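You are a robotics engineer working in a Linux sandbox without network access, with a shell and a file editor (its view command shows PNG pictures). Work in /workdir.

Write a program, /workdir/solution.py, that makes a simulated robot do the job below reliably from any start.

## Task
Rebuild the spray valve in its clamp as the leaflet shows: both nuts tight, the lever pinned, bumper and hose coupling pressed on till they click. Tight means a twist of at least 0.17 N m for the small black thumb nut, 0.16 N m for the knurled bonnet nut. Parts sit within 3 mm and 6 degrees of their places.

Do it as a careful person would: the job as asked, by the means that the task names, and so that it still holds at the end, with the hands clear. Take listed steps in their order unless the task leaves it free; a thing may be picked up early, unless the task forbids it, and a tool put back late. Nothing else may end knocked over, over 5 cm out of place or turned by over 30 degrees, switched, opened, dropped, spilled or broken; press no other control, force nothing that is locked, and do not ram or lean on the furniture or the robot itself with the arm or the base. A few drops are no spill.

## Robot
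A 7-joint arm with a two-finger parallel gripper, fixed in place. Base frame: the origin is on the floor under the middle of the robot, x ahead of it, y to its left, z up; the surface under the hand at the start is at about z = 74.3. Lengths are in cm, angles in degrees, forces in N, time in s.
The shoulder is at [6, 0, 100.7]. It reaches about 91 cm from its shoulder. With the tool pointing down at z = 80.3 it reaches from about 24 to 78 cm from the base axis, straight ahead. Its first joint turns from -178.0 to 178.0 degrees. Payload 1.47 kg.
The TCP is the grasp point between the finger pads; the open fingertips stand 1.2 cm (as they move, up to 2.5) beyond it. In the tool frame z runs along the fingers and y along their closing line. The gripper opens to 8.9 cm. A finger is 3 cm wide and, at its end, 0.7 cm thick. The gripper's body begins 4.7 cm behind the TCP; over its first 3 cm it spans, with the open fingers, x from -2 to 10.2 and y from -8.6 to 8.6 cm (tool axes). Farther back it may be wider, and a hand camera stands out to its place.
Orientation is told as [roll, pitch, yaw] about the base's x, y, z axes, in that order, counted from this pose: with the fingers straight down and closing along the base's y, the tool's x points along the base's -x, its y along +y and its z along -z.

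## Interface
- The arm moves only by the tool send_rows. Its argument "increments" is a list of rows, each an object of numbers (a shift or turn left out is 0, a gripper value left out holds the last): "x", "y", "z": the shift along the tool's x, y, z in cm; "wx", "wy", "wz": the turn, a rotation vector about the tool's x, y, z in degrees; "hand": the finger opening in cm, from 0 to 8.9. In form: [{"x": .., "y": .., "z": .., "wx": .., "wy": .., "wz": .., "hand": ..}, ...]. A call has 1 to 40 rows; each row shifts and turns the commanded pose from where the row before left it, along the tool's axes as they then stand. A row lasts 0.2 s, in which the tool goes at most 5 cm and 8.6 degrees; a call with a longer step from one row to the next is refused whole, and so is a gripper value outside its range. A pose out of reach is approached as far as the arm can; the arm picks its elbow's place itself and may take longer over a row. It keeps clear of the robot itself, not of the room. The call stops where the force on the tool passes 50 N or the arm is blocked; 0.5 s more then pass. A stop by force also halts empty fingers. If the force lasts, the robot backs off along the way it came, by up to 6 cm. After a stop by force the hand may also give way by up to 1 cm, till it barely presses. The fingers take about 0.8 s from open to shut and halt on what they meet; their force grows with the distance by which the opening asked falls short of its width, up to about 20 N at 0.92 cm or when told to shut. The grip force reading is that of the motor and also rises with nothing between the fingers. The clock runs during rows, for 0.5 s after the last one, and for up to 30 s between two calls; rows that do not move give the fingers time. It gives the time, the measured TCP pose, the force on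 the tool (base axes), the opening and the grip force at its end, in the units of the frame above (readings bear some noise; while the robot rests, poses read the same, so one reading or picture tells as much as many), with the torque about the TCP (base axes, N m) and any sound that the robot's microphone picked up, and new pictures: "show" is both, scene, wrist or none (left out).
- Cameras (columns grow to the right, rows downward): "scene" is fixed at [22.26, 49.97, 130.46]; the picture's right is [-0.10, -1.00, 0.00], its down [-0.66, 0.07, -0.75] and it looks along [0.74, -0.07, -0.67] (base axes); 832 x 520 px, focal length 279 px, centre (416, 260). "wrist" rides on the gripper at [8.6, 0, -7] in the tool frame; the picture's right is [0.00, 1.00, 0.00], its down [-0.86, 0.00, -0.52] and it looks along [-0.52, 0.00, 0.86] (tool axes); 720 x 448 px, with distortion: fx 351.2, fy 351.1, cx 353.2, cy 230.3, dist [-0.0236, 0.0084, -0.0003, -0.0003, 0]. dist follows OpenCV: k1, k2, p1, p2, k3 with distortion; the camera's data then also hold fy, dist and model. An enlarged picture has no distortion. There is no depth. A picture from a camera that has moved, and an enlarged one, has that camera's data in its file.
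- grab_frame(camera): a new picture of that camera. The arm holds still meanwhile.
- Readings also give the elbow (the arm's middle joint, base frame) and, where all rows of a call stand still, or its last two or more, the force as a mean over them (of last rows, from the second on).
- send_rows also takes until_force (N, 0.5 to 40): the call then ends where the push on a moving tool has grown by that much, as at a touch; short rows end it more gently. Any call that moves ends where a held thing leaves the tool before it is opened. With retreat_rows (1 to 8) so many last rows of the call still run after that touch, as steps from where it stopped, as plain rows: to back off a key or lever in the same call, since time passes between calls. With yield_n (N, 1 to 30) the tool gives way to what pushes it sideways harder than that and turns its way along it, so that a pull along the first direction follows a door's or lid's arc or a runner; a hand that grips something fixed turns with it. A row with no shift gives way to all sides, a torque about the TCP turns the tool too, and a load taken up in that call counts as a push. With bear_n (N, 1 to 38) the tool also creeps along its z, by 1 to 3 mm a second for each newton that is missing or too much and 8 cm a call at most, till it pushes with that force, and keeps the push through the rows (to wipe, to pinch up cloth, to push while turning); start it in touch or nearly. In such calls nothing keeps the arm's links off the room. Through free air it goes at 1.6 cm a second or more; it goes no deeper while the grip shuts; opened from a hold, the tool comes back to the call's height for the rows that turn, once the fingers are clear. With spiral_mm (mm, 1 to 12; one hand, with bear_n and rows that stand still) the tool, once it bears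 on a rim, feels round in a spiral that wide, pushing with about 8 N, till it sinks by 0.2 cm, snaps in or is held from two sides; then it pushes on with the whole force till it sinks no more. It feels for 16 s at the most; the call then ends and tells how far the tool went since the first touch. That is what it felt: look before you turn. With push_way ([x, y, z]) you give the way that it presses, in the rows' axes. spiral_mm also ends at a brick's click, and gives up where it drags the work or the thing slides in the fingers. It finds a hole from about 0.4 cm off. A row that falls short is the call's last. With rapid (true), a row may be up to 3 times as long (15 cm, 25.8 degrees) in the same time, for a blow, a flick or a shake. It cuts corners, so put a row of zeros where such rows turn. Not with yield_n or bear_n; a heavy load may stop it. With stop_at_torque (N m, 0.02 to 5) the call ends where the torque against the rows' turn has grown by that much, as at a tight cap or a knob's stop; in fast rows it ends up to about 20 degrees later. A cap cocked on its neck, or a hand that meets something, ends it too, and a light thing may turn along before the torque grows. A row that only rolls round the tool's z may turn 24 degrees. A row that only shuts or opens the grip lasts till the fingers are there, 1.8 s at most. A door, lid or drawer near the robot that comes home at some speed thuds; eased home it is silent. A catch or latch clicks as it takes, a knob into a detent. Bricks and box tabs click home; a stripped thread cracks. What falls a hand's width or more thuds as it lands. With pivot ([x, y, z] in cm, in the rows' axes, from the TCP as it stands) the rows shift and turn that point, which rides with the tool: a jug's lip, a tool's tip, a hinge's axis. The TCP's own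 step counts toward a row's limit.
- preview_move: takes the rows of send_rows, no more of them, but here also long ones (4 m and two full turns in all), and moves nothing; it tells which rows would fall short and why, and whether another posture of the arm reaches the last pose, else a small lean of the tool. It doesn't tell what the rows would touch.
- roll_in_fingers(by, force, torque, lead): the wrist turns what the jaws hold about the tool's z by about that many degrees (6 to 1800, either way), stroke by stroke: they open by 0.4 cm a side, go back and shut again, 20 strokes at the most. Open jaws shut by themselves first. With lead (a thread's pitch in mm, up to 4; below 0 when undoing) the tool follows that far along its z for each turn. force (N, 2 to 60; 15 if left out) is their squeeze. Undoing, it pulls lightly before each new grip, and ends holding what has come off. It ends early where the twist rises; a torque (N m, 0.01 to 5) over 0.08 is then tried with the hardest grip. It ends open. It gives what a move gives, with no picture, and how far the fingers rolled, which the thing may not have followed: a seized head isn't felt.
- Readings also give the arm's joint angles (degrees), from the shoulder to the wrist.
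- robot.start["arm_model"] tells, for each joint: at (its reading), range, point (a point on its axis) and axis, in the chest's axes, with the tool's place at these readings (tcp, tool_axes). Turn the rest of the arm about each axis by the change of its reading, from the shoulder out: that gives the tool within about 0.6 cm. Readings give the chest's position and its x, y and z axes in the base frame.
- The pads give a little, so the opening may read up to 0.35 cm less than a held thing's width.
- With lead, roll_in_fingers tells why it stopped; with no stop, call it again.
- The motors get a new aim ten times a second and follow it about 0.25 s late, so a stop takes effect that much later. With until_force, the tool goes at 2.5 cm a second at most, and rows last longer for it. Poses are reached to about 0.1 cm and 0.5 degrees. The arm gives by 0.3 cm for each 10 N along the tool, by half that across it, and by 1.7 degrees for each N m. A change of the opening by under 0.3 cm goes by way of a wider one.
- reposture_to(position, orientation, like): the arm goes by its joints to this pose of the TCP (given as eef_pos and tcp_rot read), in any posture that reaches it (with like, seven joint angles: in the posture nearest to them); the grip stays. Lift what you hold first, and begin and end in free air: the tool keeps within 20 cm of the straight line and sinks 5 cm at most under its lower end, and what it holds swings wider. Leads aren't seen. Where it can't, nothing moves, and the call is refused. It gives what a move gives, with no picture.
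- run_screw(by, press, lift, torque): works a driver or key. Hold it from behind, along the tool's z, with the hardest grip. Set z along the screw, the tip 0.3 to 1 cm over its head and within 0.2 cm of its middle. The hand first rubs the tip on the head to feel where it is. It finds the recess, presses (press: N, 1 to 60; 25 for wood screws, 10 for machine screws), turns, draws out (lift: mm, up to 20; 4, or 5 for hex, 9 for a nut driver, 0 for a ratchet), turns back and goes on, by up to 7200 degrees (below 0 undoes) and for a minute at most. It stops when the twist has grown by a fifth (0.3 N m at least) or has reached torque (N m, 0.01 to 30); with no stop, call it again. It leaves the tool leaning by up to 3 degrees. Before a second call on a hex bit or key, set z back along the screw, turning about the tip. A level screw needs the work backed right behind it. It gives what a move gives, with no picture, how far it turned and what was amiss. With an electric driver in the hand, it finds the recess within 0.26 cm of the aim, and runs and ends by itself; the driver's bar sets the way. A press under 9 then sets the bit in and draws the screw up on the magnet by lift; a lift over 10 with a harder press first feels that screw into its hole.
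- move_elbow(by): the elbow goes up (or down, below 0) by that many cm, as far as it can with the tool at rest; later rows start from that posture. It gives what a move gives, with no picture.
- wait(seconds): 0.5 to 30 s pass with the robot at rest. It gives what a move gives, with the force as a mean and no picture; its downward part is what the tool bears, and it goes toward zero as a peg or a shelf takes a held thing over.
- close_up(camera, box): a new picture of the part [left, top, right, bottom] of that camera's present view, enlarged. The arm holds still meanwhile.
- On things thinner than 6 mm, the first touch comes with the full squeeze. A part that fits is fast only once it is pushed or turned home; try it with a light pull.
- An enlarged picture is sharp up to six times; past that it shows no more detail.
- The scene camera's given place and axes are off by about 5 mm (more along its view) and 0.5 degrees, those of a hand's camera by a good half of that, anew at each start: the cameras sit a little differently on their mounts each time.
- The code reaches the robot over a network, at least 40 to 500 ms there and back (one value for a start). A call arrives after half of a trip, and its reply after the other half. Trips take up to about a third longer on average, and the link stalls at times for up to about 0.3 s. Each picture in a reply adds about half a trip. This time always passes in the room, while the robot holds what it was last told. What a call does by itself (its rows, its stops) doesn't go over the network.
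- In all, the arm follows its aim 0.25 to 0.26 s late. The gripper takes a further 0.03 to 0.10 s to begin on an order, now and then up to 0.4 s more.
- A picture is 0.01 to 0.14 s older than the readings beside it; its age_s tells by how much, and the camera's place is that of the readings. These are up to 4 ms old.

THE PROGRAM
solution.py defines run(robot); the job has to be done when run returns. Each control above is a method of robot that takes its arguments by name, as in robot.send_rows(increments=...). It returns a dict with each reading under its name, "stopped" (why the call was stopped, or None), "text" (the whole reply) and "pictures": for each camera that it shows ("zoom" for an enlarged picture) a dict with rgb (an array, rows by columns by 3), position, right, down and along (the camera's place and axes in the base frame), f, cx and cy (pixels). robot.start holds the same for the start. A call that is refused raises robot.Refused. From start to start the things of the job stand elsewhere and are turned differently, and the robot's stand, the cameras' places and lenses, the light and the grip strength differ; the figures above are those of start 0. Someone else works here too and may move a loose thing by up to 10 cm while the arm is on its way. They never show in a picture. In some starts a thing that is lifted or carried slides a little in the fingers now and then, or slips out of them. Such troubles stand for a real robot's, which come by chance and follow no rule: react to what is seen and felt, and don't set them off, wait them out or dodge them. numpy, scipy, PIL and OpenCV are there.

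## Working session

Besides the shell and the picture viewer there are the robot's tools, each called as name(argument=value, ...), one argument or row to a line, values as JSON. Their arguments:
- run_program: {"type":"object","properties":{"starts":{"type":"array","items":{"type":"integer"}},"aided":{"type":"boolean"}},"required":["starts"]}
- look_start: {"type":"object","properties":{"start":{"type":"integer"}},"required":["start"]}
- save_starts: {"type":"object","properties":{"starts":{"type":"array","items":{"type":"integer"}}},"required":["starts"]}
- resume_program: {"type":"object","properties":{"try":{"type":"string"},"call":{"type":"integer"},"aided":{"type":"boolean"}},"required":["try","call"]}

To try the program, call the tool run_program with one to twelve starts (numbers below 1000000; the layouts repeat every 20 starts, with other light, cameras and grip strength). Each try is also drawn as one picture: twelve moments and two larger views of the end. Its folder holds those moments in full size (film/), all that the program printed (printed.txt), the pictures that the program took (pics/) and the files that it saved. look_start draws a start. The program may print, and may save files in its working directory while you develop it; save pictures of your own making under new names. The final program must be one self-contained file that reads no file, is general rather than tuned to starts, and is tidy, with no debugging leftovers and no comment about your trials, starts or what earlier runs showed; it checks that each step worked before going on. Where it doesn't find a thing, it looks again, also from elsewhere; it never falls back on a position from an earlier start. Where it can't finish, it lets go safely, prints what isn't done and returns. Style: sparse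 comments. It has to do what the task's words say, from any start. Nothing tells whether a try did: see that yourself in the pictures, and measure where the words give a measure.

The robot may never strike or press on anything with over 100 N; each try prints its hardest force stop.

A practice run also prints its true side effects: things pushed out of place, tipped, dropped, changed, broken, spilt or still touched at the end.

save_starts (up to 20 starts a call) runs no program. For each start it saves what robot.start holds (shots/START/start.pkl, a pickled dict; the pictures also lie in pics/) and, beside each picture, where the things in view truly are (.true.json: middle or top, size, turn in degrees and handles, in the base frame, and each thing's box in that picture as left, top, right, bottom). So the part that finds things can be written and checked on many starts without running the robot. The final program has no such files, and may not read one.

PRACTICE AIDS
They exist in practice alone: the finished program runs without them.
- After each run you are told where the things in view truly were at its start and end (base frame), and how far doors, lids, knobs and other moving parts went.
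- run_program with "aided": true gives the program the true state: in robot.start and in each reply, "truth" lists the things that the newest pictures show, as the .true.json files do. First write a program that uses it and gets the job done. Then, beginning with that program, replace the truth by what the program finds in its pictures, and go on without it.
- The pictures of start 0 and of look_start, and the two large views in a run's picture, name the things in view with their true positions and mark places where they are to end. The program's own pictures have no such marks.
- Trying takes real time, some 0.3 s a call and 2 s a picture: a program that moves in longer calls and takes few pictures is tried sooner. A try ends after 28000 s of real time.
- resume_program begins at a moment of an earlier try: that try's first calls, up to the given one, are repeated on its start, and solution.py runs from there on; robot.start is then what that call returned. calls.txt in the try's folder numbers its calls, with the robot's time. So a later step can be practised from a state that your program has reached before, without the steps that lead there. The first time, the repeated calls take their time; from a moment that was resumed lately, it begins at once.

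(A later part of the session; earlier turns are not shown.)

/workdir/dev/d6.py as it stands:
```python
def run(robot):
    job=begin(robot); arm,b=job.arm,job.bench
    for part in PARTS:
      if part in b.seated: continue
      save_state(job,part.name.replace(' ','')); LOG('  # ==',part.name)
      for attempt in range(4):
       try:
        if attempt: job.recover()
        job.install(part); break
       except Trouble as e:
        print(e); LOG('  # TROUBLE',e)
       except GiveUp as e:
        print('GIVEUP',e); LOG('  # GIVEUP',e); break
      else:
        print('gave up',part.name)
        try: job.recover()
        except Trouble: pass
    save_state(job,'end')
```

View /workdir/pics/m.png

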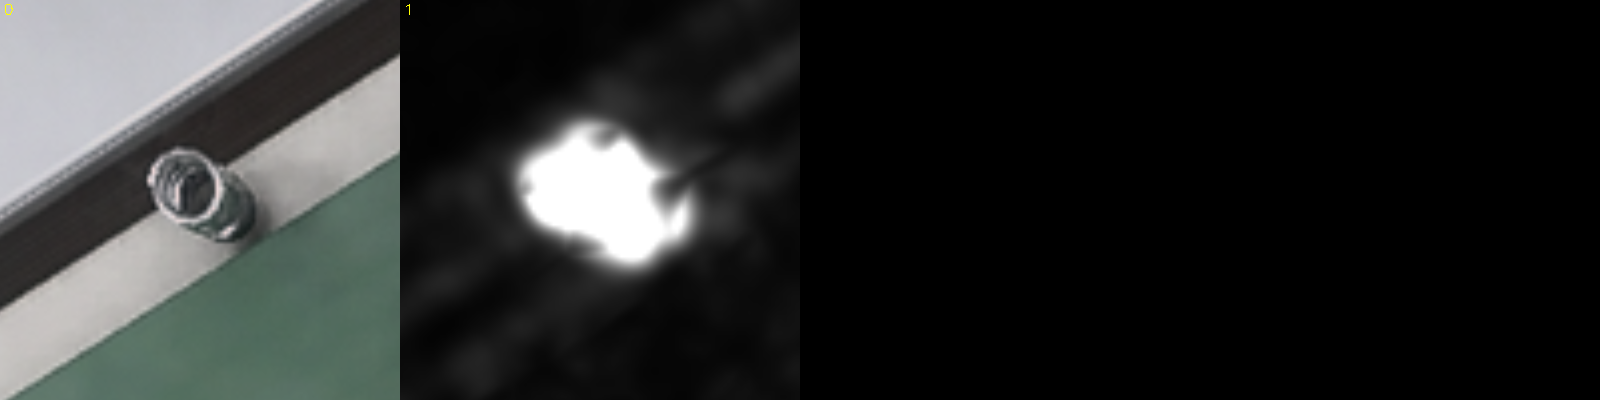

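```bash
cd /workdir; ls; ls dev; wc -l dev/p[0-9]_*.py dev/dbg.py dev/d6.py; cat dev/p0_head.py dev/p1_vision.py
```

```text
dev
pics
runs
shots
solution.py
start0
ba1.py
base0.py
c1.py
c2.py
d1.py
d2.py
d3.py
d4.py
d5.py
d6.py
d7.py
d8.py
dbg.py
e1.py
e2.py
e3.py
e4.py
e5.py
e6.py
e7.py
ed.py
g1.py
lg.sh
lib.py
m1.py
m2.py
m3.py
m4.py
m5.py
m6.py
m7.py
m8.py
m9.py
meas.py
mk.sh
mont.py
p0_head.py
p1_vision.py
p2_arm.py
p3_model.py
p4_parts.py
p5_bench.py
p6_grasp.py
p7_job.py
prof.py
st
t1.py
t10.py
t11.py
t12.py
t13.py
t2.py
t3.py
t4.py
t5.py
t6.py
t7.py
t8.py
t9.py
view.py
x1.npy
x6.npy
  185 dev/p0_head.py
  240 dev/p1_vision.py
  207 dev/p2_arm.py
   96 dev/p3_model.py
  179 dev/p4_parts.py
  230 dev/p5_bench.py
  183 dev/p6_grasp.py
  212 dev/p7_job.py
   68 dev/dbg.py
   18 dev/d6.py
 1618 total
"""Rebuilds the spray valve in its clamp. Lengths in cm, angles in degrees, forces in N."""
from copy import copy
from dataclasses import dataclass, field, replace
from itertools import product
from math import acos, atan2, degrees, hypot, sqrt

import cv2
import numpy as np
from scipy.optimize import least_squares
from scipy.spatial import cKDTree
from scipy.spatial.transform import Rotation

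X, Y, Z = np.eye(3)
DOWN = np.diag([-1.0, 1.0, -1.0])
CAMERA_AT = np.array([8.626, 0.0, -7.0])
CAMERA_AXES = np.array([[0.0, -0.8561, -0.5168], [1.0, 0.0, 0.0], [0.0, -0.5168, 0.8561]])
WRIST_SIZE = np.array([720, 448])


class Trouble(Exception):
    """A step went wrong in a way that another attempt may mend."""


class GiveUp(Exception):
    """The job cannot be finished."""


# ---------------------------------------------------------------- geometry

def norm(v):
    return hypot(*v)


def unit(v):
    v = np.asarray(v, float)
    return v / (np.linalg.norm(v, axis=-1, keepdims=True) + 1e-12)


def flat(v):
    return np.array([v[0], v[1], 0.0])


def turn(vector):
    return cv2.Rodrigues(np.radians(np.asarray(vector, float)))[0]


def turn_of(R):
    return np.degrees(cv2.Rodrigues(R)[0][:, 0])


def angle(a, b):
    return degrees(acos(min(1.0, max(-1.0, np.dot(a, b) / (norm(a) * norm(b) + 1e-12)))))


def swing(a, b):
    """The shortest rotation that takes direction a to direction b."""
    axis = np.cross(a, b)
    if norm(axis) < 1e-9:
        axis = np.cross(a, [0.6, 0.8, 0.1])
    return turn(unit(axis) * angle(a, b))


def heading(v):
    return degrees(atan2(v[1], v[0]))


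class Pose:
    def __init__(self, p=(0, 0, 0), R=None):
        self.p = np.array(p, float)
        self.R = np.eye(3) if R is None else np.array(R, float)

    def __matmul__(self, other):
        return Pose(self(other.p), self.R @ other.R)

    def __call__(self, points):
        return np.asarray(points, float) @ self.R.T + self.p

    def __add__(self, shift):
        return Pose(self.p + shift, self.R)

    def inv(self):
        return Pose(-self.R.T @ self.p, self.R.T)

    def nudged(self, d):
        """Shifted by d[:3] and turned by d[3:], both in the pose's own axes."""
        return self @ Pose(d[:3], turn(d[3:6]))

    @property
    def axis(self):
        return self.R[:, 2]


def along(p, axis):
    return Pose(p, swing(Z, unit(axis)))


class Mesh:
    """A closed surface of quads, stored as a grid that wraps round both ways."""

    def __init__(self, grid):
        self.grid = np.asarray(grid, float)
        n, m = self.grid.shape[:2]
        index = np.arange(n * m).reshape(n, m)
        right, below = np.roll(index, -1, 1), np.roll(index, -1, 0)
        self.points = self.grid.reshape(-1, 3)
        self.quads = np.stack([index, right, np.roll(right, -1, 0), below], -1).reshape(-1, 4)
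        corners = self.points[self.quads]
        self.middles = corners.mean(1)
        self.normals = np.cross(corners[:, 2] - corners[:, 0], corners[:, 3] - corners[:, 1])
        edges = np.concatenate([np.stack([index, right, index, np.roll(index, 1, 0)], -1),
                                np.stack([index, below, index, np.roll(index, 1, 1)], -1)])
        self.edges = edges.reshape(-1, 4)

    def moved(self, pose):
        return Mesh(pose(self.grid))

    def rim(self, eye, spacing):
        """Points and directions on the edges between faces turned to and from the eye."""
        seen = ((eye - self.middles) * self.normals).sum(1) > 0
        edges = self.edges[seen[self.edges[:, 2]] != seen[self.edges[:, 3]]]
        a, d = self.points[edges[:, 0]], self.points[edges[:, 1]] - self.points[edges[:, 0]]
        counts = np.ceil(np.linalg.norm(d, axis=1) / spacing - 1e-6).astype(int)
        k = np.repeat(np.arange(len(a)), counts)
        share = (np.arange(len(k)) - np.repeat(np.cumsum(counts) - counts, counts) + 0.5) / counts[k]
        return a[k] + share[:, None] * d[k], unit(d[k])


def lathe(profile, sides=36):
    """A body of revolution about z from its closed (radius, height) outline."""
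    r, z = np.array(profile, float).T[:, :, None]
    a = np.linspace(0, 2 * np.pi, sides, endpoint=False)
    return Mesh(np.stack([r * np.cos(a), r * np.sin(a), z + 0 * a], -1))


def tube(inner, outer, low, high, bevel=0.0, inner_bevel=0.0):
    outside = [(outer, low), (outer, high)]
    inside = [(inner, high), (inner, low)]
    if bevel:
        outside = [(outer - bevel, low), (outer, low + bevel), (outer, high - bevel), (outer - bevel, high)]
    if inner_bevel:
        b = inner_bevel
        inside = [(inner + b, high), (inner, high - b), (inner, low + b), (inner + b, low)]
    return lathe(outside + inside)


def loft(sections):
    """A bar along z from its rectangular sections (x0, x1, y0, y1, z)."""
    rings = [np.array([(x0, y0, z), (x1, y0, z), (x1, y1, z), (x0, y1, z)], float)
             for x0, x1, y0, y1, z in sections]
    return Mesh([rings[0] * 0 + rings[0].mean(0)] + rings + [rings[-1] * 0 + rings[-1].mean(0)])


def box(x0, x1, y0, y1, z0, z1):
    return loft([(x0, x1, y0, y1, z0), (x0, x1, y0, y1, z1)])


def cloud(meshes, spacing=0.35):
    """Points strewn evenly over the meshes."""
    points = []
    for mesh in meshes:
        for a, b, c, d in mesh.points[mesh.quads]:
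            s = np.linspace(0, 1, int(max(norm(b - a), norm(c - d)) / spacing) + 2)[:, None, None]
            t = np.linspace(0, 1, int(max(norm(d - a), norm(c - b)) / spacing) + 2)[None, :, None]
            points.append(((a + s * (b - a)) * (1 - t) + (d + s * (c - d)) * t).reshape(-1, 3))
    points = np.concatenate(points)
    return points[np.unique(np.round(points / spacing), axis=0, return_index=True)[1]]


def fingertip(opening):
    """How far the fingertips stand beyond the TCP."""
    return sqrt(5.5 ** 2 - (opening / 2 - 0.9) ** 2) - 3.0


def hand_meshes(opening):
    tip, meshes = fingertip(opening), []
    for side in (-1, 1):
        def section(half, inner, outer, z):
            return (-half, half, *sorted((side * (opening / 2 + inner), side * (opening / 2 + outer))), z)
        meshes.append(loft([section(1.75, 0.3, 1.95, tip - 4.6), section(1.75, 0.3, 1.95, tip - 3.3),
                            section(1.3, 0.3, 1.4, tip - 3.2), section(1.3, 0.3, 1.3, tip - 1.9)]))
        meshes.append(loft([section(1.55, 0, 0.75, tip - 4.0), section(1.55, 0, 0.75, tip - 0.35),
                            section(1.25, 0, 0.72, tip)]))
    return meshes


# ---------------------------------------------------------------- pictures

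class View:
    """A picture with the camera that took it."""

    def __init__(self, picture, camera, tool=None, opening=None, balance=1.0, distance=28.0):
        self.rgb = picture["rgb"].astype(np.float32) * np.float32(balance)
        self.camera, self.tool, self.opening = camera, tool, opening
        self.f = picture["f"]
        self.density = self.f / distance
        self.centre = np.array([picture["cx"], picture["cy"]]) - 0.5
        self.size = np.array(self.rgb.shape[1::-1])
        self.cache = {}

    def project(self, points):
        q = (np.asarray(points) - self.camera.p) @ self.camera.R
        return self.centre + self.f * q[..., :2] / np.maximum(q[..., 2:], 0.5)

    def ray(self, pixels):
        q = (np.asarray(pixels, float) - self.centre) / self.f
        return np.concatenate([q, np.ones(q.shape[:-1] + (1,))], -1) @ self.camera.R.T

    def on_level(self, pixels, z):
        d = self.ray(pixels)
        return self.camera.p + d * ((z - self.camera.p[2]) / np.minimum(d[..., 2:], -1e-3))

    def scale(self, point):
        """Pixels to the cm at this point."""
        return self.f / max(float((point - self.camera.p) @ self.camera.axis), 0.5)

    def inside(self, pixels, border=0):
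        return ((pixels >= border) & (pixels <= self.size - 1 - border)).all(-1)

    def mask(self, meshes, pose=Pose()):
        mask = np.zeros(self.size[::-1], np.uint8)
        for mesh in meshes:
            points = pose(mesh.points)
            ahead = (points - self.camera.p) @ self.camera.axis > 0.5
            seen = ((pose.inv()(self.camera.p) - mesh.middles) * mesh.normals).sum(1) > 0
            pixels = np.round(np.clip(self.project(points), -8000, 8000) * 8).astype(np.int32)
            for quad in pixels[mesh.quads[seen & ahead[mesh.quads].all(1)]]:
                cv2.fillConvexPoly(mask, quad, 1, shift=3)
        return mask

    def window(self, image, point, half):
        """The geometry of a square cut-out round the point, and that cut-out of the image."""
        cut, side = copy(self), 2 * int(half * self.scale(point)) + 1
        corner = np.round(self.project(point)) - side // 2
        cut.centre, cut.size = self.centre - corner, np.array([side, side])
        return cut, cv2.warpAffine(image, np.c_[np.eye(2), -corner], (side, side), flags=cv2.INTER_NEAREST)

    def hand_mask(self):
        if "hand" not in self.cache:
            meshes = [] if self.tool is None else hand_meshes(self.opening)
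            self.cache["hand"] = self.mask(meshes, self.tool)
        return self.cache["hand"]

    def hidden(self, blockers):
        if self.cache.get("blockers") is not blockers:
            self.cache.update(blockers=blockers, hidden=self.hand_mask() | self.mask(blockers))
        return self.cache["hidden"]

    def recoloured(self, gain):
        self.rgb, self.cache = self.rgb * np.float32(gain), {}
        return self

    def disc(self, width):
        size = max(3, int(width * self.density) // 2 * 2 + 1)
        return cv2.getStructuringElement(cv2.MORPH_ELLIPSE, (size, size))

    def colour(self, name):
        """A map that is high where the picture has this colour or texture."""
        if name not in self.cache:
            r, g, b = cv2.split(cv2.GaussianBlur(self.rgb, (0, 0), 0.8))
            total = r + g + b + 25
            self.cache[name] = {
                "red": lambda: (r - 1.25 * np.maximum(g, b)) / total,
                "blue": lambda: (b - np.maximum(g, r)) / total,
                "brass": lambda: (np.minimum(r, g) - b) / total,
                "green": lambda: (g - (0.75 * r + 0.25 * b)) / total,
                "black": lambda: 0.3 * np.log(100 / (g + 12)) - 3 * np.maximum(
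                    (np.ptp([r, g, b], axis=0) - 4) / total - 0.02, 0),
                "steel": lambda: np.dstack([0.25 * np.log(total), 2 * (g - r) / total, 2 * (g - b) / total]),
                "dotted": self.dotted,
                "coil": lambda: self.coil(total),
                "wire": lambda: self.wire(total),
            }[name]()
        return self.cache[name]

    def dotted(self):
        grey = cv2.GaussianBlur(self.rgb.mean(2), (0, 0), max(0.5, 0.03 * self.density))
        ground = cv2.morphologyEx(grey, cv2.MORPH_CLOSE, self.disc(0.4))
        depth = (ground - grey) / (ground + 10) * (ground > 110)
        return cv2.dilate(depth, self.disc(0.55))

    def coil(self, total):
        dx, dy = (cv2.Sobel(np.log(total), -1, *order) / 8 for order in ((1, 0), (0, 1)))
        xx, xy, yy = (cv2.GaussianBlur(m, (0, 0), 0.22 * self.density) for m in (dx * dx, dx * dy, dy * dy))
        return np.sqrt(np.maximum((xx + yy) / 2 - np.hypot((xx - yy) / 2, xy), 0))

    def wire(self, total):
        slope = np.hypot(*(cv2.Sobel(np.log(total), -1, *order) / 8 for order in ((1, 0), (0, 1))))
        slope = cv2.morphologyEx(slope, cv2.MORPH_CLOSE, self.disc(0.3))
        return 0.12 * np.log(cv2.morphologyEx(slope, cv2.MORPH_OPEN, self.disc(0.5)) + 0.01)


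def sample(image, pixels):
    pixels = np.asarray(pixels, np.float32)
    grid = pixels.reshape(-1, pixels.shape[-2], 2)
    values = cv2.remap(image, grid[..., 0], grid[..., 1], cv2.INTER_LINEAR, borderMode=cv2.BORDER_REPLICATE)
    return values.reshape(pixels.shape[:-1] + image.shape[2:])


def grow(mask, pixels):
    size = 2 * int(round(pixels)) + 1
    return cv2.dilate(mask.astype(np.uint8), np.ones((size, size), np.uint8))


def outline(view, meshes, pose, hidden):
    """Model points on the visible outline, with outward normals in the picture."""
    eye = pose.inv()(view.camera.p)
    rims = [mesh.rim(eye, 0.1) for mesh in meshes]
    points, ways = (np.concatenate(part) for part in zip(*rims))
    pixels = view.project(pose(points))
    normals = unit((view.project(pose(points + 0.01 * ways)) - pixels) @ [[0, 1], [-1, 0]])
    if not len(points):
        return points, normals
    mask = view.mask(meshes, pose)
    side = 1.0 * sample(mask, pixels - 2 * normals) - sample(mask, pixels + 2 * normals)
    keep = (abs(side) > 0.8) & view.inside(pixels, 3) & (sample(hidden, pixels) == 0)
    return points[keep], (normals * np.sign(side)[:, None])[keep]


def find_edges(image, pixels, normals, reach):
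    """Offset along each normal to the best edge within reach, and that edge's strength."""
    steps = np.arange(-int(reach) - 3, int(reach) + 4, dtype=float)
    profile = sample(image, pixels[:, None] + steps[None, :, None] * normals[:, None])
    fall = (profile[:, :-4] + profile[:, 1:-3] - profile[:, 3:-1] - profile[:, 4:]) / 2
    if fall.ndim == 3:
        fall = np.linalg.norm(fall, axis=2)
    steps = steps[2:-2]
    best = (fall * np.exp(-0.5 * (steps / reach) ** 2))[:, 1:-1].argmax(1) + 1
    a, b, c = (fall[np.arange(len(best)), best + k] for k in (-1, 0, 1))
    offset = steps[best] + np.clip(0.5 * (a - c) / np.minimum(a - 2 * b + c, -1e-6), -1, 1)
    return offset, np.where(b >= np.maximum(a, c), b, 0)


def dot_offsets(view, rings, pose):
    """Like outline and find_edges, for small dots that lie on rings (radius, height)."""
    if "dots" not in view.cache:
        view.cache["dots"] = dark_spots(view, pose.p, 0.075)
    spots, (radii, heights) = view.cache["dots"], np.array(rings).T
    eye, rays = pose.inv()(view.camera.p), view.ray(spots) @ pose.R
    hits = (eye + rays * (heights[0] - eye[2]) / rays[:, 2:]) * [1, 1, 0]
    gaps = abs(np.linalg.norm(hits, axis=1)[:, None] - radii)
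    near = gaps.min(1) < 0.3
    points = (unit(hits) * radii[gaps.argmin(1), None] + heights[0] * Z)[near]
    pixels = view.project(pose(points))
    normals = unit((view.project(pose(points + 0.01 * np.cross(Z, points))) - pixels) @ [[0, 1], [-1, 0]])
    offset = ((spots[near] - pixels) * normals).sum(1)
    return tuple(np.repeat(a, 3, 0) for a in (points, normals, offset, np.ones(len(points))))


@dataclass
class Fit:
    pose: Pose
    quality: float = 0.0        # the share of the outline in sight that lies on edges
    length: float = 0.0         # how much of the outline is in sight


def fit_outline(views, looks, pose, slack, reach=0.3, blockers=()):
    """Moves a model, within the slack (cm and degrees, its own axes), onto its edges in the views.

    looks lists (colour, meshes, meshes that may hide them); blockers are fixed things in the way.
    A seventh unknown lets all edges lie a little outside or inside the model.
    """
    slack, prior = np.maximum(np.r_[slack, 0.015], 1e-4), pose
    hidden = [grow(view.hidden(blockers), 0.04 * view.scale(pose.p) + 1) for view in views]
    steps = np.diag([0.01] * 3 + [0.1] * 3)
    fit = Fit(pose)
    for span in [s for s in (0.8, 0.55, 0.4, 0.3, 0.22, 0.15, 0.1, 0.06, 0.05) if s <= reach]:
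        rows, offsets, strengths = [], [], []
        for view, covered in zip(views, hidden):
            scale = view.scale(pose.p)
            for colour, meshes, others in looks:
                cover = covered | grow(view.mask(others, pose), 2) if others else covered
                if colour == "dots":
                    points, normals, offset, strength = dot_offsets(view, meshes, pose)
                else:
                    points, normals = outline(view, meshes, pose, cover)
                if len(points) < 4:
                    continue
                pixels = view.project(pose(points))
                if colour != "dots":
                    offset, strength = find_edges(view.colour(colour), pixels, normals, max(span * scale, 2.5))
                slopes = [((view.project(pose.nudged(d)(points)) - pixels) * normals).sum(1) / d.sum() for d in steps]
                rows.append(np.c_[np.stack(slopes, 1) / scale, np.full(len(points), colour != "dots")])
                offsets.append(offset / scale)
                strengths.append(strength)
        if not rows:
            return Fit(pose)
        J, offset, strength = np.concatenate(rows), np.concatenate(offsets), np.concatenate(strengths)
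        trust = np.clip((strength - 0.02) / 0.06, 0, 1)
        gap = pose.inv() @ prior
        pull, change = np.r_[gap.p, turn_of(gap.R), 0], np.zeros(7)
        noise = 0.03 + 0.15 * span
        for width in (span, span / 2, span / 3, span / 4):
            weight = trust / (1 + ((offset - J @ change) / max(width, 0.015)) ** 2) ** 2 / noise ** 2
            H = (J.T * weight) @ J + np.diag(slack ** -2)
            change = np.linalg.solve(H, (J.T * weight) @ offset + pull / slack ** 2)
        pose = pose.nudged(change)
        good = (abs(offset - J @ change) < 0.025 + 0.7 / scale) & (trust > 0.3)
        fit = Fit(pose, float(good.mean()), 0.1 * len(good))
    return fit


def blobs(mask, smallest=4):
    """Pixel coordinates of each connected patch."""
    count, labels, stats, _ = cv2.connectedComponentsWithStats(mask.astype(np.uint8))
    for k in range(1, count):
        x, y, w, h, area = stats[k]
        if area >= smallest:
            yield np.argwhere(labels[y:y + h, x:x + w] == k)[:, ::-1] + [x, y]


def dark_spots(view, near, radius):
    """Centres of round dark spots of about this radius."""
    size = radius * view.scale(near)
    red = cv2.GaussianBlur(view.rgb[..., 0], (0, 0), max(0.5, size / 8))
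    disc = cv2.getStructuringElement(cv2.MORPH_ELLIPSE, (2 * int(1.5 * size + 1) + 1,) * 2)
    ground = cv2.morphologyEx(red, cv2.MORPH_CLOSE, disc)
    depth = (ground - red) / (ground + 10)
    spots = []
    for pixels in blobs(depth > 0.33, max(4, 0.9 * size ** 2)):
        spread = np.sqrt(np.maximum(np.linalg.eigvalsh(np.cov(pixels.T)), 1e-3)) * 2
        if 0.75 < spread[1] / size < 1.45 and len(pixels) > 0.93 * np.pi * spread.prod():
            spots.append(np.average(pixels, 0, np.minimum(depth[pixels[:, 1], pixels[:, 0]] - 0.3, 0.15)))
    return np.array(spots).reshape(-1, 2)
```

```bash
cd /workdir; cat dev/p2_arm.py dev/p3_model.py
```

```text
# ---------------------------------------------------------------- the arm

MOUNT = Pose(CAMERA_AT, Rotation.from_matrix(CAMERA_AXES).as_matrix())
OPEN = 8.9
CARRY, SWING = 15.5, 18.0
HAND_CORNERS = np.array([(x, side * y, z) for side in (-1, 1) for x, y, z in (
    (1.5, 5.2, 2.5), (-1.5, 5.2, 2.5), (2, 8.6, -5), (-2, 8.6, -5), (10.8, 4.6, -6), (10.8, 4.6, -10), (-5.7, 1.8, -7),
    (5, 5, -25), (-5, 5, -25))])
WRIST_LENGTH, WRIST_OFFSET, ARM_LENGTH = 24.7, 7.6, 63.5


def attitude(yaw, tilt=(0, 0, 0)):
    return turn(tilt) @ turn(Z * yaw) @ DOWN


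def yaw_of(R):
    return heading((R[1, 1] - R[0, 0], -R[1, 0] - R[0, 1]))


def tilt_of(R):
    return turn_of(swing(-Z, R[:, 2]))


def rows_through(start, poses, step, turn_step=8.0):
    rows = []
    for end in poses:
        shift, spin = end.p - start.p, turn_of(start.R.T @ end.R)
        count = int(max(norm(shift) / step, norm(spin) / turn_step)) + 1
        R = start.R
        for _ in range(count):
            rows.append(dict(zip(("x", "y", "z", "wx", "wy", "wz"), (np.r_[R.T @ shift, spin] / count).tolist())))
            R = R @ turn(spin / count)
        start = end
    return rows


def stated_camera(picture):
    axes = np.array([picture["right"], picture["down"], picture["along"]]).T
    return Pose(picture["position"], Rotation.from_matrix(axes).as_matrix())


class Arm:
    """Moves and pictures, all in the frame in which the wrist camera's places are told."""

    def __init__(self, robot):
        self.robot = robot
        start = robot.start
        self.shoulder = np.array(start["chest position"]) + start["arm_model"]["point"][0]
        self.level = 74.3
        self.mount_error = np.zeros(6)
        self.balance = 1.0
        self.offsets = []
        self.heard = ""
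        self.note(start)
        self.aim = self.reading

    def note(self, reply):
        self.reading = Pose(reply["eef_pos"], Rotation.from_euler("xyz", reply["tcp_rot"], True).as_matrix() @ DOWN)
        self.pose = self.reading + self.offset()
        self.opening, self.joints = reply["grip_width"], reply["joint angles"]
        self.force, self.stopped, self.text = np.array(reply["contact_force"]), reply["stopped"], reply["text"]
        self.heard += str(reply.get("heard", ""))

    def offset(self):
        return np.median(self.offsets, 0) if self.offsets else np.zeros(3)

    def call(self, name, **arguments):
        try:
            reply = getattr(self.robot, name)(**arguments)
        except self.robot.Refused as refusal:
            raise Trouble(f"{name} was refused: {refusal}")
        if "eef_pos" in reply:
            self.note(reply)
            self.aim = self.reading
        return reply

    def flange(self, pose):
        return pose.p - WRIST_LENGTH * pose.axis - self.shoulder

    def twist(self, pose):
        """The hand's turn against the arm; the last joint's dead zone lies round 0."""
        return (yaw_of(pose.R) - heading(self.flange(pose))) % 360

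    def wrist(self, pose):
        """The wrist joint's place, from the shoulder."""
        out = self.flange(pose)
        across = out - (out @ pose.axis) * pose.axis
        return out - across * (WRIST_OFFSET / norm(across))

    def strain(self, pose):
        """Zero for an easy pose, about one at the limits of the arm."""
        wrist = self.wrist(pose)
        stretch, level = norm(wrist), norm(wrist[:2])
        slope = atan2(wrist[2], level) - 0.23 - acos(min(1.0, (stretch ** 2 + 346) / (70.2 * stretch)))
        bend = angle([wrist[0], wrist[1], level * np.tan(max(slope, -1.5))], pose.axis)
        return max(0.0, (stretch - ARM_LENGTH) / 2.5 + 1, (abs(self.twist(pose) - 180) - 115) / 35,
                   (30 - norm(self.flange(pose)[:2])) / 8, min(1.0, (40 - bend) / 18))

    def pulled_in(self, pose):
        return pose + -unit(flat(self.flange(pose))) * max(0.0, norm(self.wrist(pose)) - ARM_LENGTH) * 1.1

    def send(self, rows, **options):
        for first in range(0, len(rows), 40):
            self.call("send_rows", increments=rows[first:first + 40], **options)
            if self.stopped:
                break

    def move(self, *poses, step=3.0, hand=None, rest=1, **options):
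        """Goes straight through the poses; tells whether nothing stopped it."""
        rows = rows_through(self.aim + self.offset(), poses, step) + [{} for _ in range(rest)]
        if hand is not None:
            rows[0]["hand"] = float(np.clip(hand, 0, OPEN))
        self.send(rows, **options)
        goal, push = poses[-1], norm(self.force)
        if not self.stopped and self.at(goal, 0.5 + 0.1 * push, 1.5 + 0.1 * push):
            miss = self.pose.p - goal.p
            drift = miss * max(0.0, 1 - 0.05 / (norm(miss) + 1e-6)) * (push < 2.5)
            self.aim = goal + (drift - self.offset())
        return not self.stopped

    def grip(self, opening):
        aim = self.aim
        self.send([{"hand": float(np.clip(opening, 0, OPEN))}, {}])
        if not self.stopped:
            self.aim = aim

    def raised(self, pose, height):
        """The pose drawn back along the fingers till the wrist is as high as over a TCP at this height."""
        lack = self.level + height + WRIST_LENGTH - self.shoulder[2] - self.flange(pose)[2]
        return self.pulled_in(pose + pose.axis * max(0.0, lack) / min(pose.axis[2], -0.5))

    def reposture(self, pose):
        like = [heading(self.flange(pose)), self.joints[1], 0, self.joints[3], 0, 70, 180 - self.twist(pose)]
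        self.call("reposture_to", position=(pose.p - self.offset()).tolist(), like=like,
                  orientation=Rotation.from_matrix(pose.R @ DOWN).as_euler("xyz", True).tolist())
        if not self.stopped:
            self.aim = pose + -self.offset()

    def rise(self):
        if not self.at(self.raised(self.pose, SWING)):
            self.move(self.raised(self.pose, SWING), rest=0)

    def travel(self, goal, hand=None):
        """Swings over everything on the bench and comes down on the goal."""
        self.rise()
        self.reposture(self.raised(goal, SWING))
        if not self.stopped and (not self.at(goal) or hand is not None and abs(hand - self.opening) > 0.2):
            self.move(goal, hand=hand, rest=2)
        if self.stopped or not self.at(goal, 0.8):
            raise Trouble(f"the arm did not get there ({self.stopped})")

    def glide(self, goal):
        """Like travel, but slowly and keeping what is held level."""
        ends = []
        for pose in (self.raised(self.pose, CARRY), self.raised(goal, CARRY)):
            yaw = self.twist(pose) + heading(self.flange(pose))
            ends.append(np.r_[pose.p, yaw, turn(-Z * yaw) @ tilt_of(pose.R)])
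        change = abs(ends[1] - ends[0])
        count = int(max(norm(change[:3]) / 1.9, (change[3] + norm(change[4:])) / 7.5)) + 1
        way = [self.pulled_in(Pose(q[:3], turn(Z * q[3]) @ turn(q[4:]) @ DOWN)) for q in np.linspace(*ends, count + 1)]
        if self.move(*way, step=2.2, rest=0) and not self.at(way[-1], 0.8):
            self.travel(goal)
        if self.stopped or not self.move(goal, step=2.0) or not self.at(goal, 0.8):
            raise Trouble(f"the arm did not get there ({self.stopped})")

    def at(self, goal, shift=0.6, spin=2.5):
        return norm(self.pose.p - goal.p) < shift and norm(turn_of(self.pose.R.T @ goal.R)) < spin

    def settle(self, goal, tolerance=0.08):
        """Takes out the drift that a longer move leaves."""
        for _ in range(3):
            if not self.at(goal, tolerance) and norm(self.force) < 2.5 and not self.stopped:
                self.move(goal)

    def camera_pose(self, target, eye, slack):
        """The handiest tool pose with the camera at eye and the target within slack degrees of its axis."""
        poses = []
        for yaw in range(0, 360, 20):
            R = attitude(yaw)
            spin = turn_of(swing(R @ MOUNT.axis, target - eye))
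            R = turn(unit(spin) * max(0.0, norm(spin) - slack)) @ R
            poses.append(Pose(eye - R @ MOUNT.p, R))
        return min(poses, key=self.effort)

    def effort(self, pose):
        return (12 * self.strain(pose) ** 2 + angle(pose.axis, -Z) / 8
                + abs(self.twist(pose) - self.twist(self.pose)) / 60)

    def picture(self, target=None, half=3.0):
        """The wrist camera's whole view, or the part of it within about half cm of the target."""
        middle, size, q = WRIST_SIZE / 2, WRIST_SIZE * 1.0, 28 * Z
        if target is not None:
            q = (self.pose @ MOUNT.nudged(self.mount_error)).inv()(target)
            size = WRIST_SIZE * float(np.clip(2 * half * 351 / max(q[2], 1) / WRIST_SIZE[1], 1 / 6, 1))
            middle = np.clip([353, 230] + 351 * q[:2] / max(q[2], 1), size / 2, WRIST_SIZE - size / 2)
        corners = np.clip(np.r_[middle - size / 2, middle + size / 2], 0, np.tile(WRIST_SIZE, 2))
        picture = self.call("close_up", camera="wrist", box=corners.tolist())["pictures"]["zoom"]
        stated = stated_camera(picture)
        self.offsets.append(stated.p - self.reading(MOUNT.p))
        self.pose = stated @ MOUNT.inv()
        return View(picture, stated.nudged(self.mount_error), self.pose, self.opening, self.balance, max(q[2], 5))

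    def look(self, target, eye, half=None, slack=20):
        self.travel(self.pulled_in(self.camera_pose(target, eye, slack)), hand=OPEN)
        return self.picture() if half is None else self.picture(target, half)


# ---------------------------------------------------------------- the valve

# Valve frame: origin on the mat under the head's axis, x along the tube, z up.
BOSS_TOP, RING_TOP, TUBE_HEIGHT, PIN_HEIGHT = 7.5, 6.75, 4.57, 9.02
BORE_X, FORK_X, COLLAR_X, NIPPLE_X = 10.0, 5.4, 12.23, 20.36
HOLES = [(0.565 * x, 0.565 * y, BOSS_TOP) for x in (-1, 1) for y in (-1, 1)]
MARKS = np.array(HOLES + [(BORE_X, 0, RING_TOP), (NIPPLE_X, 0, TUBE_HEIGHT)])
ON_TUBE = along([0, 0, TUBE_HEIGHT], X)
RING = [lathe([(0.925, -0.6), (0.925, -0.05), (0.87, 0), (0.76, 0), (0.64, -0.12), (0.64, -0.6)])]
NIPPLE = [lathe([(0, -1.2), (0.63, -1.2), (0.63, -0.15), (0.5, 0), (0, 0)])]
HANDLE = [tube(0, 0.79, -8.6, -1.2, 0.06)]
VALVE = [
    lathe([(0, 3.05), (1.5, 3.05), (1.6, 4.75), (2.65, 6.15), (2.65, 6.65), (2.2, 6.65), (2.2, 7), (1.38, 7),
           (1.38, BOSS_TOP), (0.3, BOSS_TOP), (0.3, 9.35), (0, 9.35)], 18),
    tube(0, 1.2, 0, COLLAR_X).moved(ON_TUBE),
    tube(0, 0.79, COLLAR_X, NIPPLE_X).moved(ON_TUBE),
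    lathe([(0, 4), (1.3, 4), (1.3, 6.1), (0.93, 6.1), (0.93, RING_TOP), (0, RING_TOP)], 18).moved(Pose(BORE_X * X)),
    box(4.47, 6.2, -1.04, 1.04, 5, PIN_HEIGHT),
    tube(0, 0.8, -1.04, 1.04).moved(along([FORK_X, 0, PIN_HEIGHT], Y)),
    tube(0, 0.65, 1.04, 2.05).moved(along([FORK_X, 0, PIN_HEIGHT], Y)),
    box(1.2, 11.2, -3.3, 3.3, 0, 0.7),
    box(3.5, 9.0, -1.7, 1.7, 0.7, 5.1),
]
VALVE_POINTS = cloud(VALVE)
MAT_THICKNESS = 0.3
BENCH_COLOUR = np.array([185.0, 182.0, 178.0])


def white_gain(colours):
    """The gain that gives the brightest of these colours the bench's usual white."""
    colours = colours.reshape(-1, 3)
    grey = colours.mean(1)
    return BENCH_COLOUR / (np.median(colours[grey >= np.percentile(grey, 75)], 0) + 1)


def green_patches(view, level):
    """Bench points of each large green patch, the one with most blue and red things in it first."""
    view = copy(view).recoloured(white_gain(view.rgb))
    green = cv2.morphologyEx((view.colour("green") > 0.045).astype(np.uint8), cv2.MORPH_OPEN, np.ones((3, 3)))
    bright = (view.colour("blue") > 0.15) | (view.colour("red") > 0.25)
    patches = []
    for pixels in blobs(green, 250):
        hull = np.zeros_like(green)
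        cv2.fillConvexPoly(hull, cv2.convexHull(pixels.astype(np.int32)), 1)
        patches.append((float(bright[hull > 0].mean()), view.on_level(pixels, level)))
    return sorted(patches, key=lambda patch: -patch[0])


def spot_valve(view, level):
    """The valve's pose from the row of its three brass parts, or None."""
    spots = [(pixels.mean(0), len(pixels)) for pixels in blobs(grow(view.colour("brass") > 0.16, 1), 25)]
    best = (2.0, None)
    for boss_pixel, area in spots:
        boss = view.on_level(boss_pixel, level + BOSS_TOP)
        if not 2.0 < area / view.scale(boss) ** 2 < 12:
            continue
        for ring_pixel, _ in spots:
            ring = view.on_level(ring_pixel, level + RING_TOP - 0.1)
            pose = Pose(boss - BOSS_TOP * Z, turn(Z * heading(ring - boss)))
            tip = pose([NIPPLE_X - 0.6, 0, TUBE_HEIGHT])
            miss = min(norm(view.on_level(pixel, tip[2]) - tip) for pixel, _ in spots)
            best = min(best, (abs(norm(flat(ring - boss)) - BORE_X) + miss / 2, pose), key=lambda option: option[0])
    return best[1]


def sight_marks(view, valve, reach):
    """The valve's marks that this view shows, as (index, pixel)."""
    marks, found = valve(MARKS), []
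    expected, scale = view.project(marks), view.scale(marks[0])
    spots = dark_spots(view, marks[0], 0.18)
    for shift in (spots[:, None] - expected[None, :4]).reshape(-1, 2):
        gaps = np.linalg.norm(spots[:, None] - expected[None, :4] - shift, axis=2)
        hits = [(k, spots[gaps[:, k].argmin()]) for k in range(4) if gaps[:, k].min() < 0.12 * scale]
        if norm(shift) < 2 * reach * scale and len(hits) > max(2, len(found)):
            found = hits
    for k, meshes, others, axis, length in ((4, RING, [], Z, 5.0), (5, NIPPLE, HANDLE, valve.R[:, 0], 2.2)):
        if view.inside(expected[k], view.scale(marks[k])):
            fit = fit_outline([view], [("brass", meshes, others)], along(marks[k], axis), [reach] * 3 + [0] * 3, reach)
            if fit.quality > 0.6 and fit.quality * fit.length > length:
                found.append((k, view.project(fit.pose.p)))
    return found


def adjust(sights, valve):
    """The valve's pose and the camera's mounting error that explain all sights, and the misses left."""
    def misses(x):
        marks = Pose(x[:3], turn(Z * x[3]))(MARKS)
        seen = np.array([stated.nudged(x[4:]).inv()(marks[k]) for stated, k, _ in sights])
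        return seen[:, :2] - seen[:, 2:] * np.array([slope for _, _, slope in sights])

    start = np.r_[valve.p, heading(valve.R[:, 0]), np.zeros(6)]
    slack = np.array([2, 2, 0.5, 5, 0.4, 0.4, 0.5, 0.3, 0.3, 0.3])
    x = least_squares(lambda x: np.r_[misses(x).ravel() / 0.02, (x - start) / slack], start, loss="soft_l1").x
    return Pose(x[:3], turn(Z * x[3])), x[4:], np.linalg.norm(misses(x), axis=1)
```

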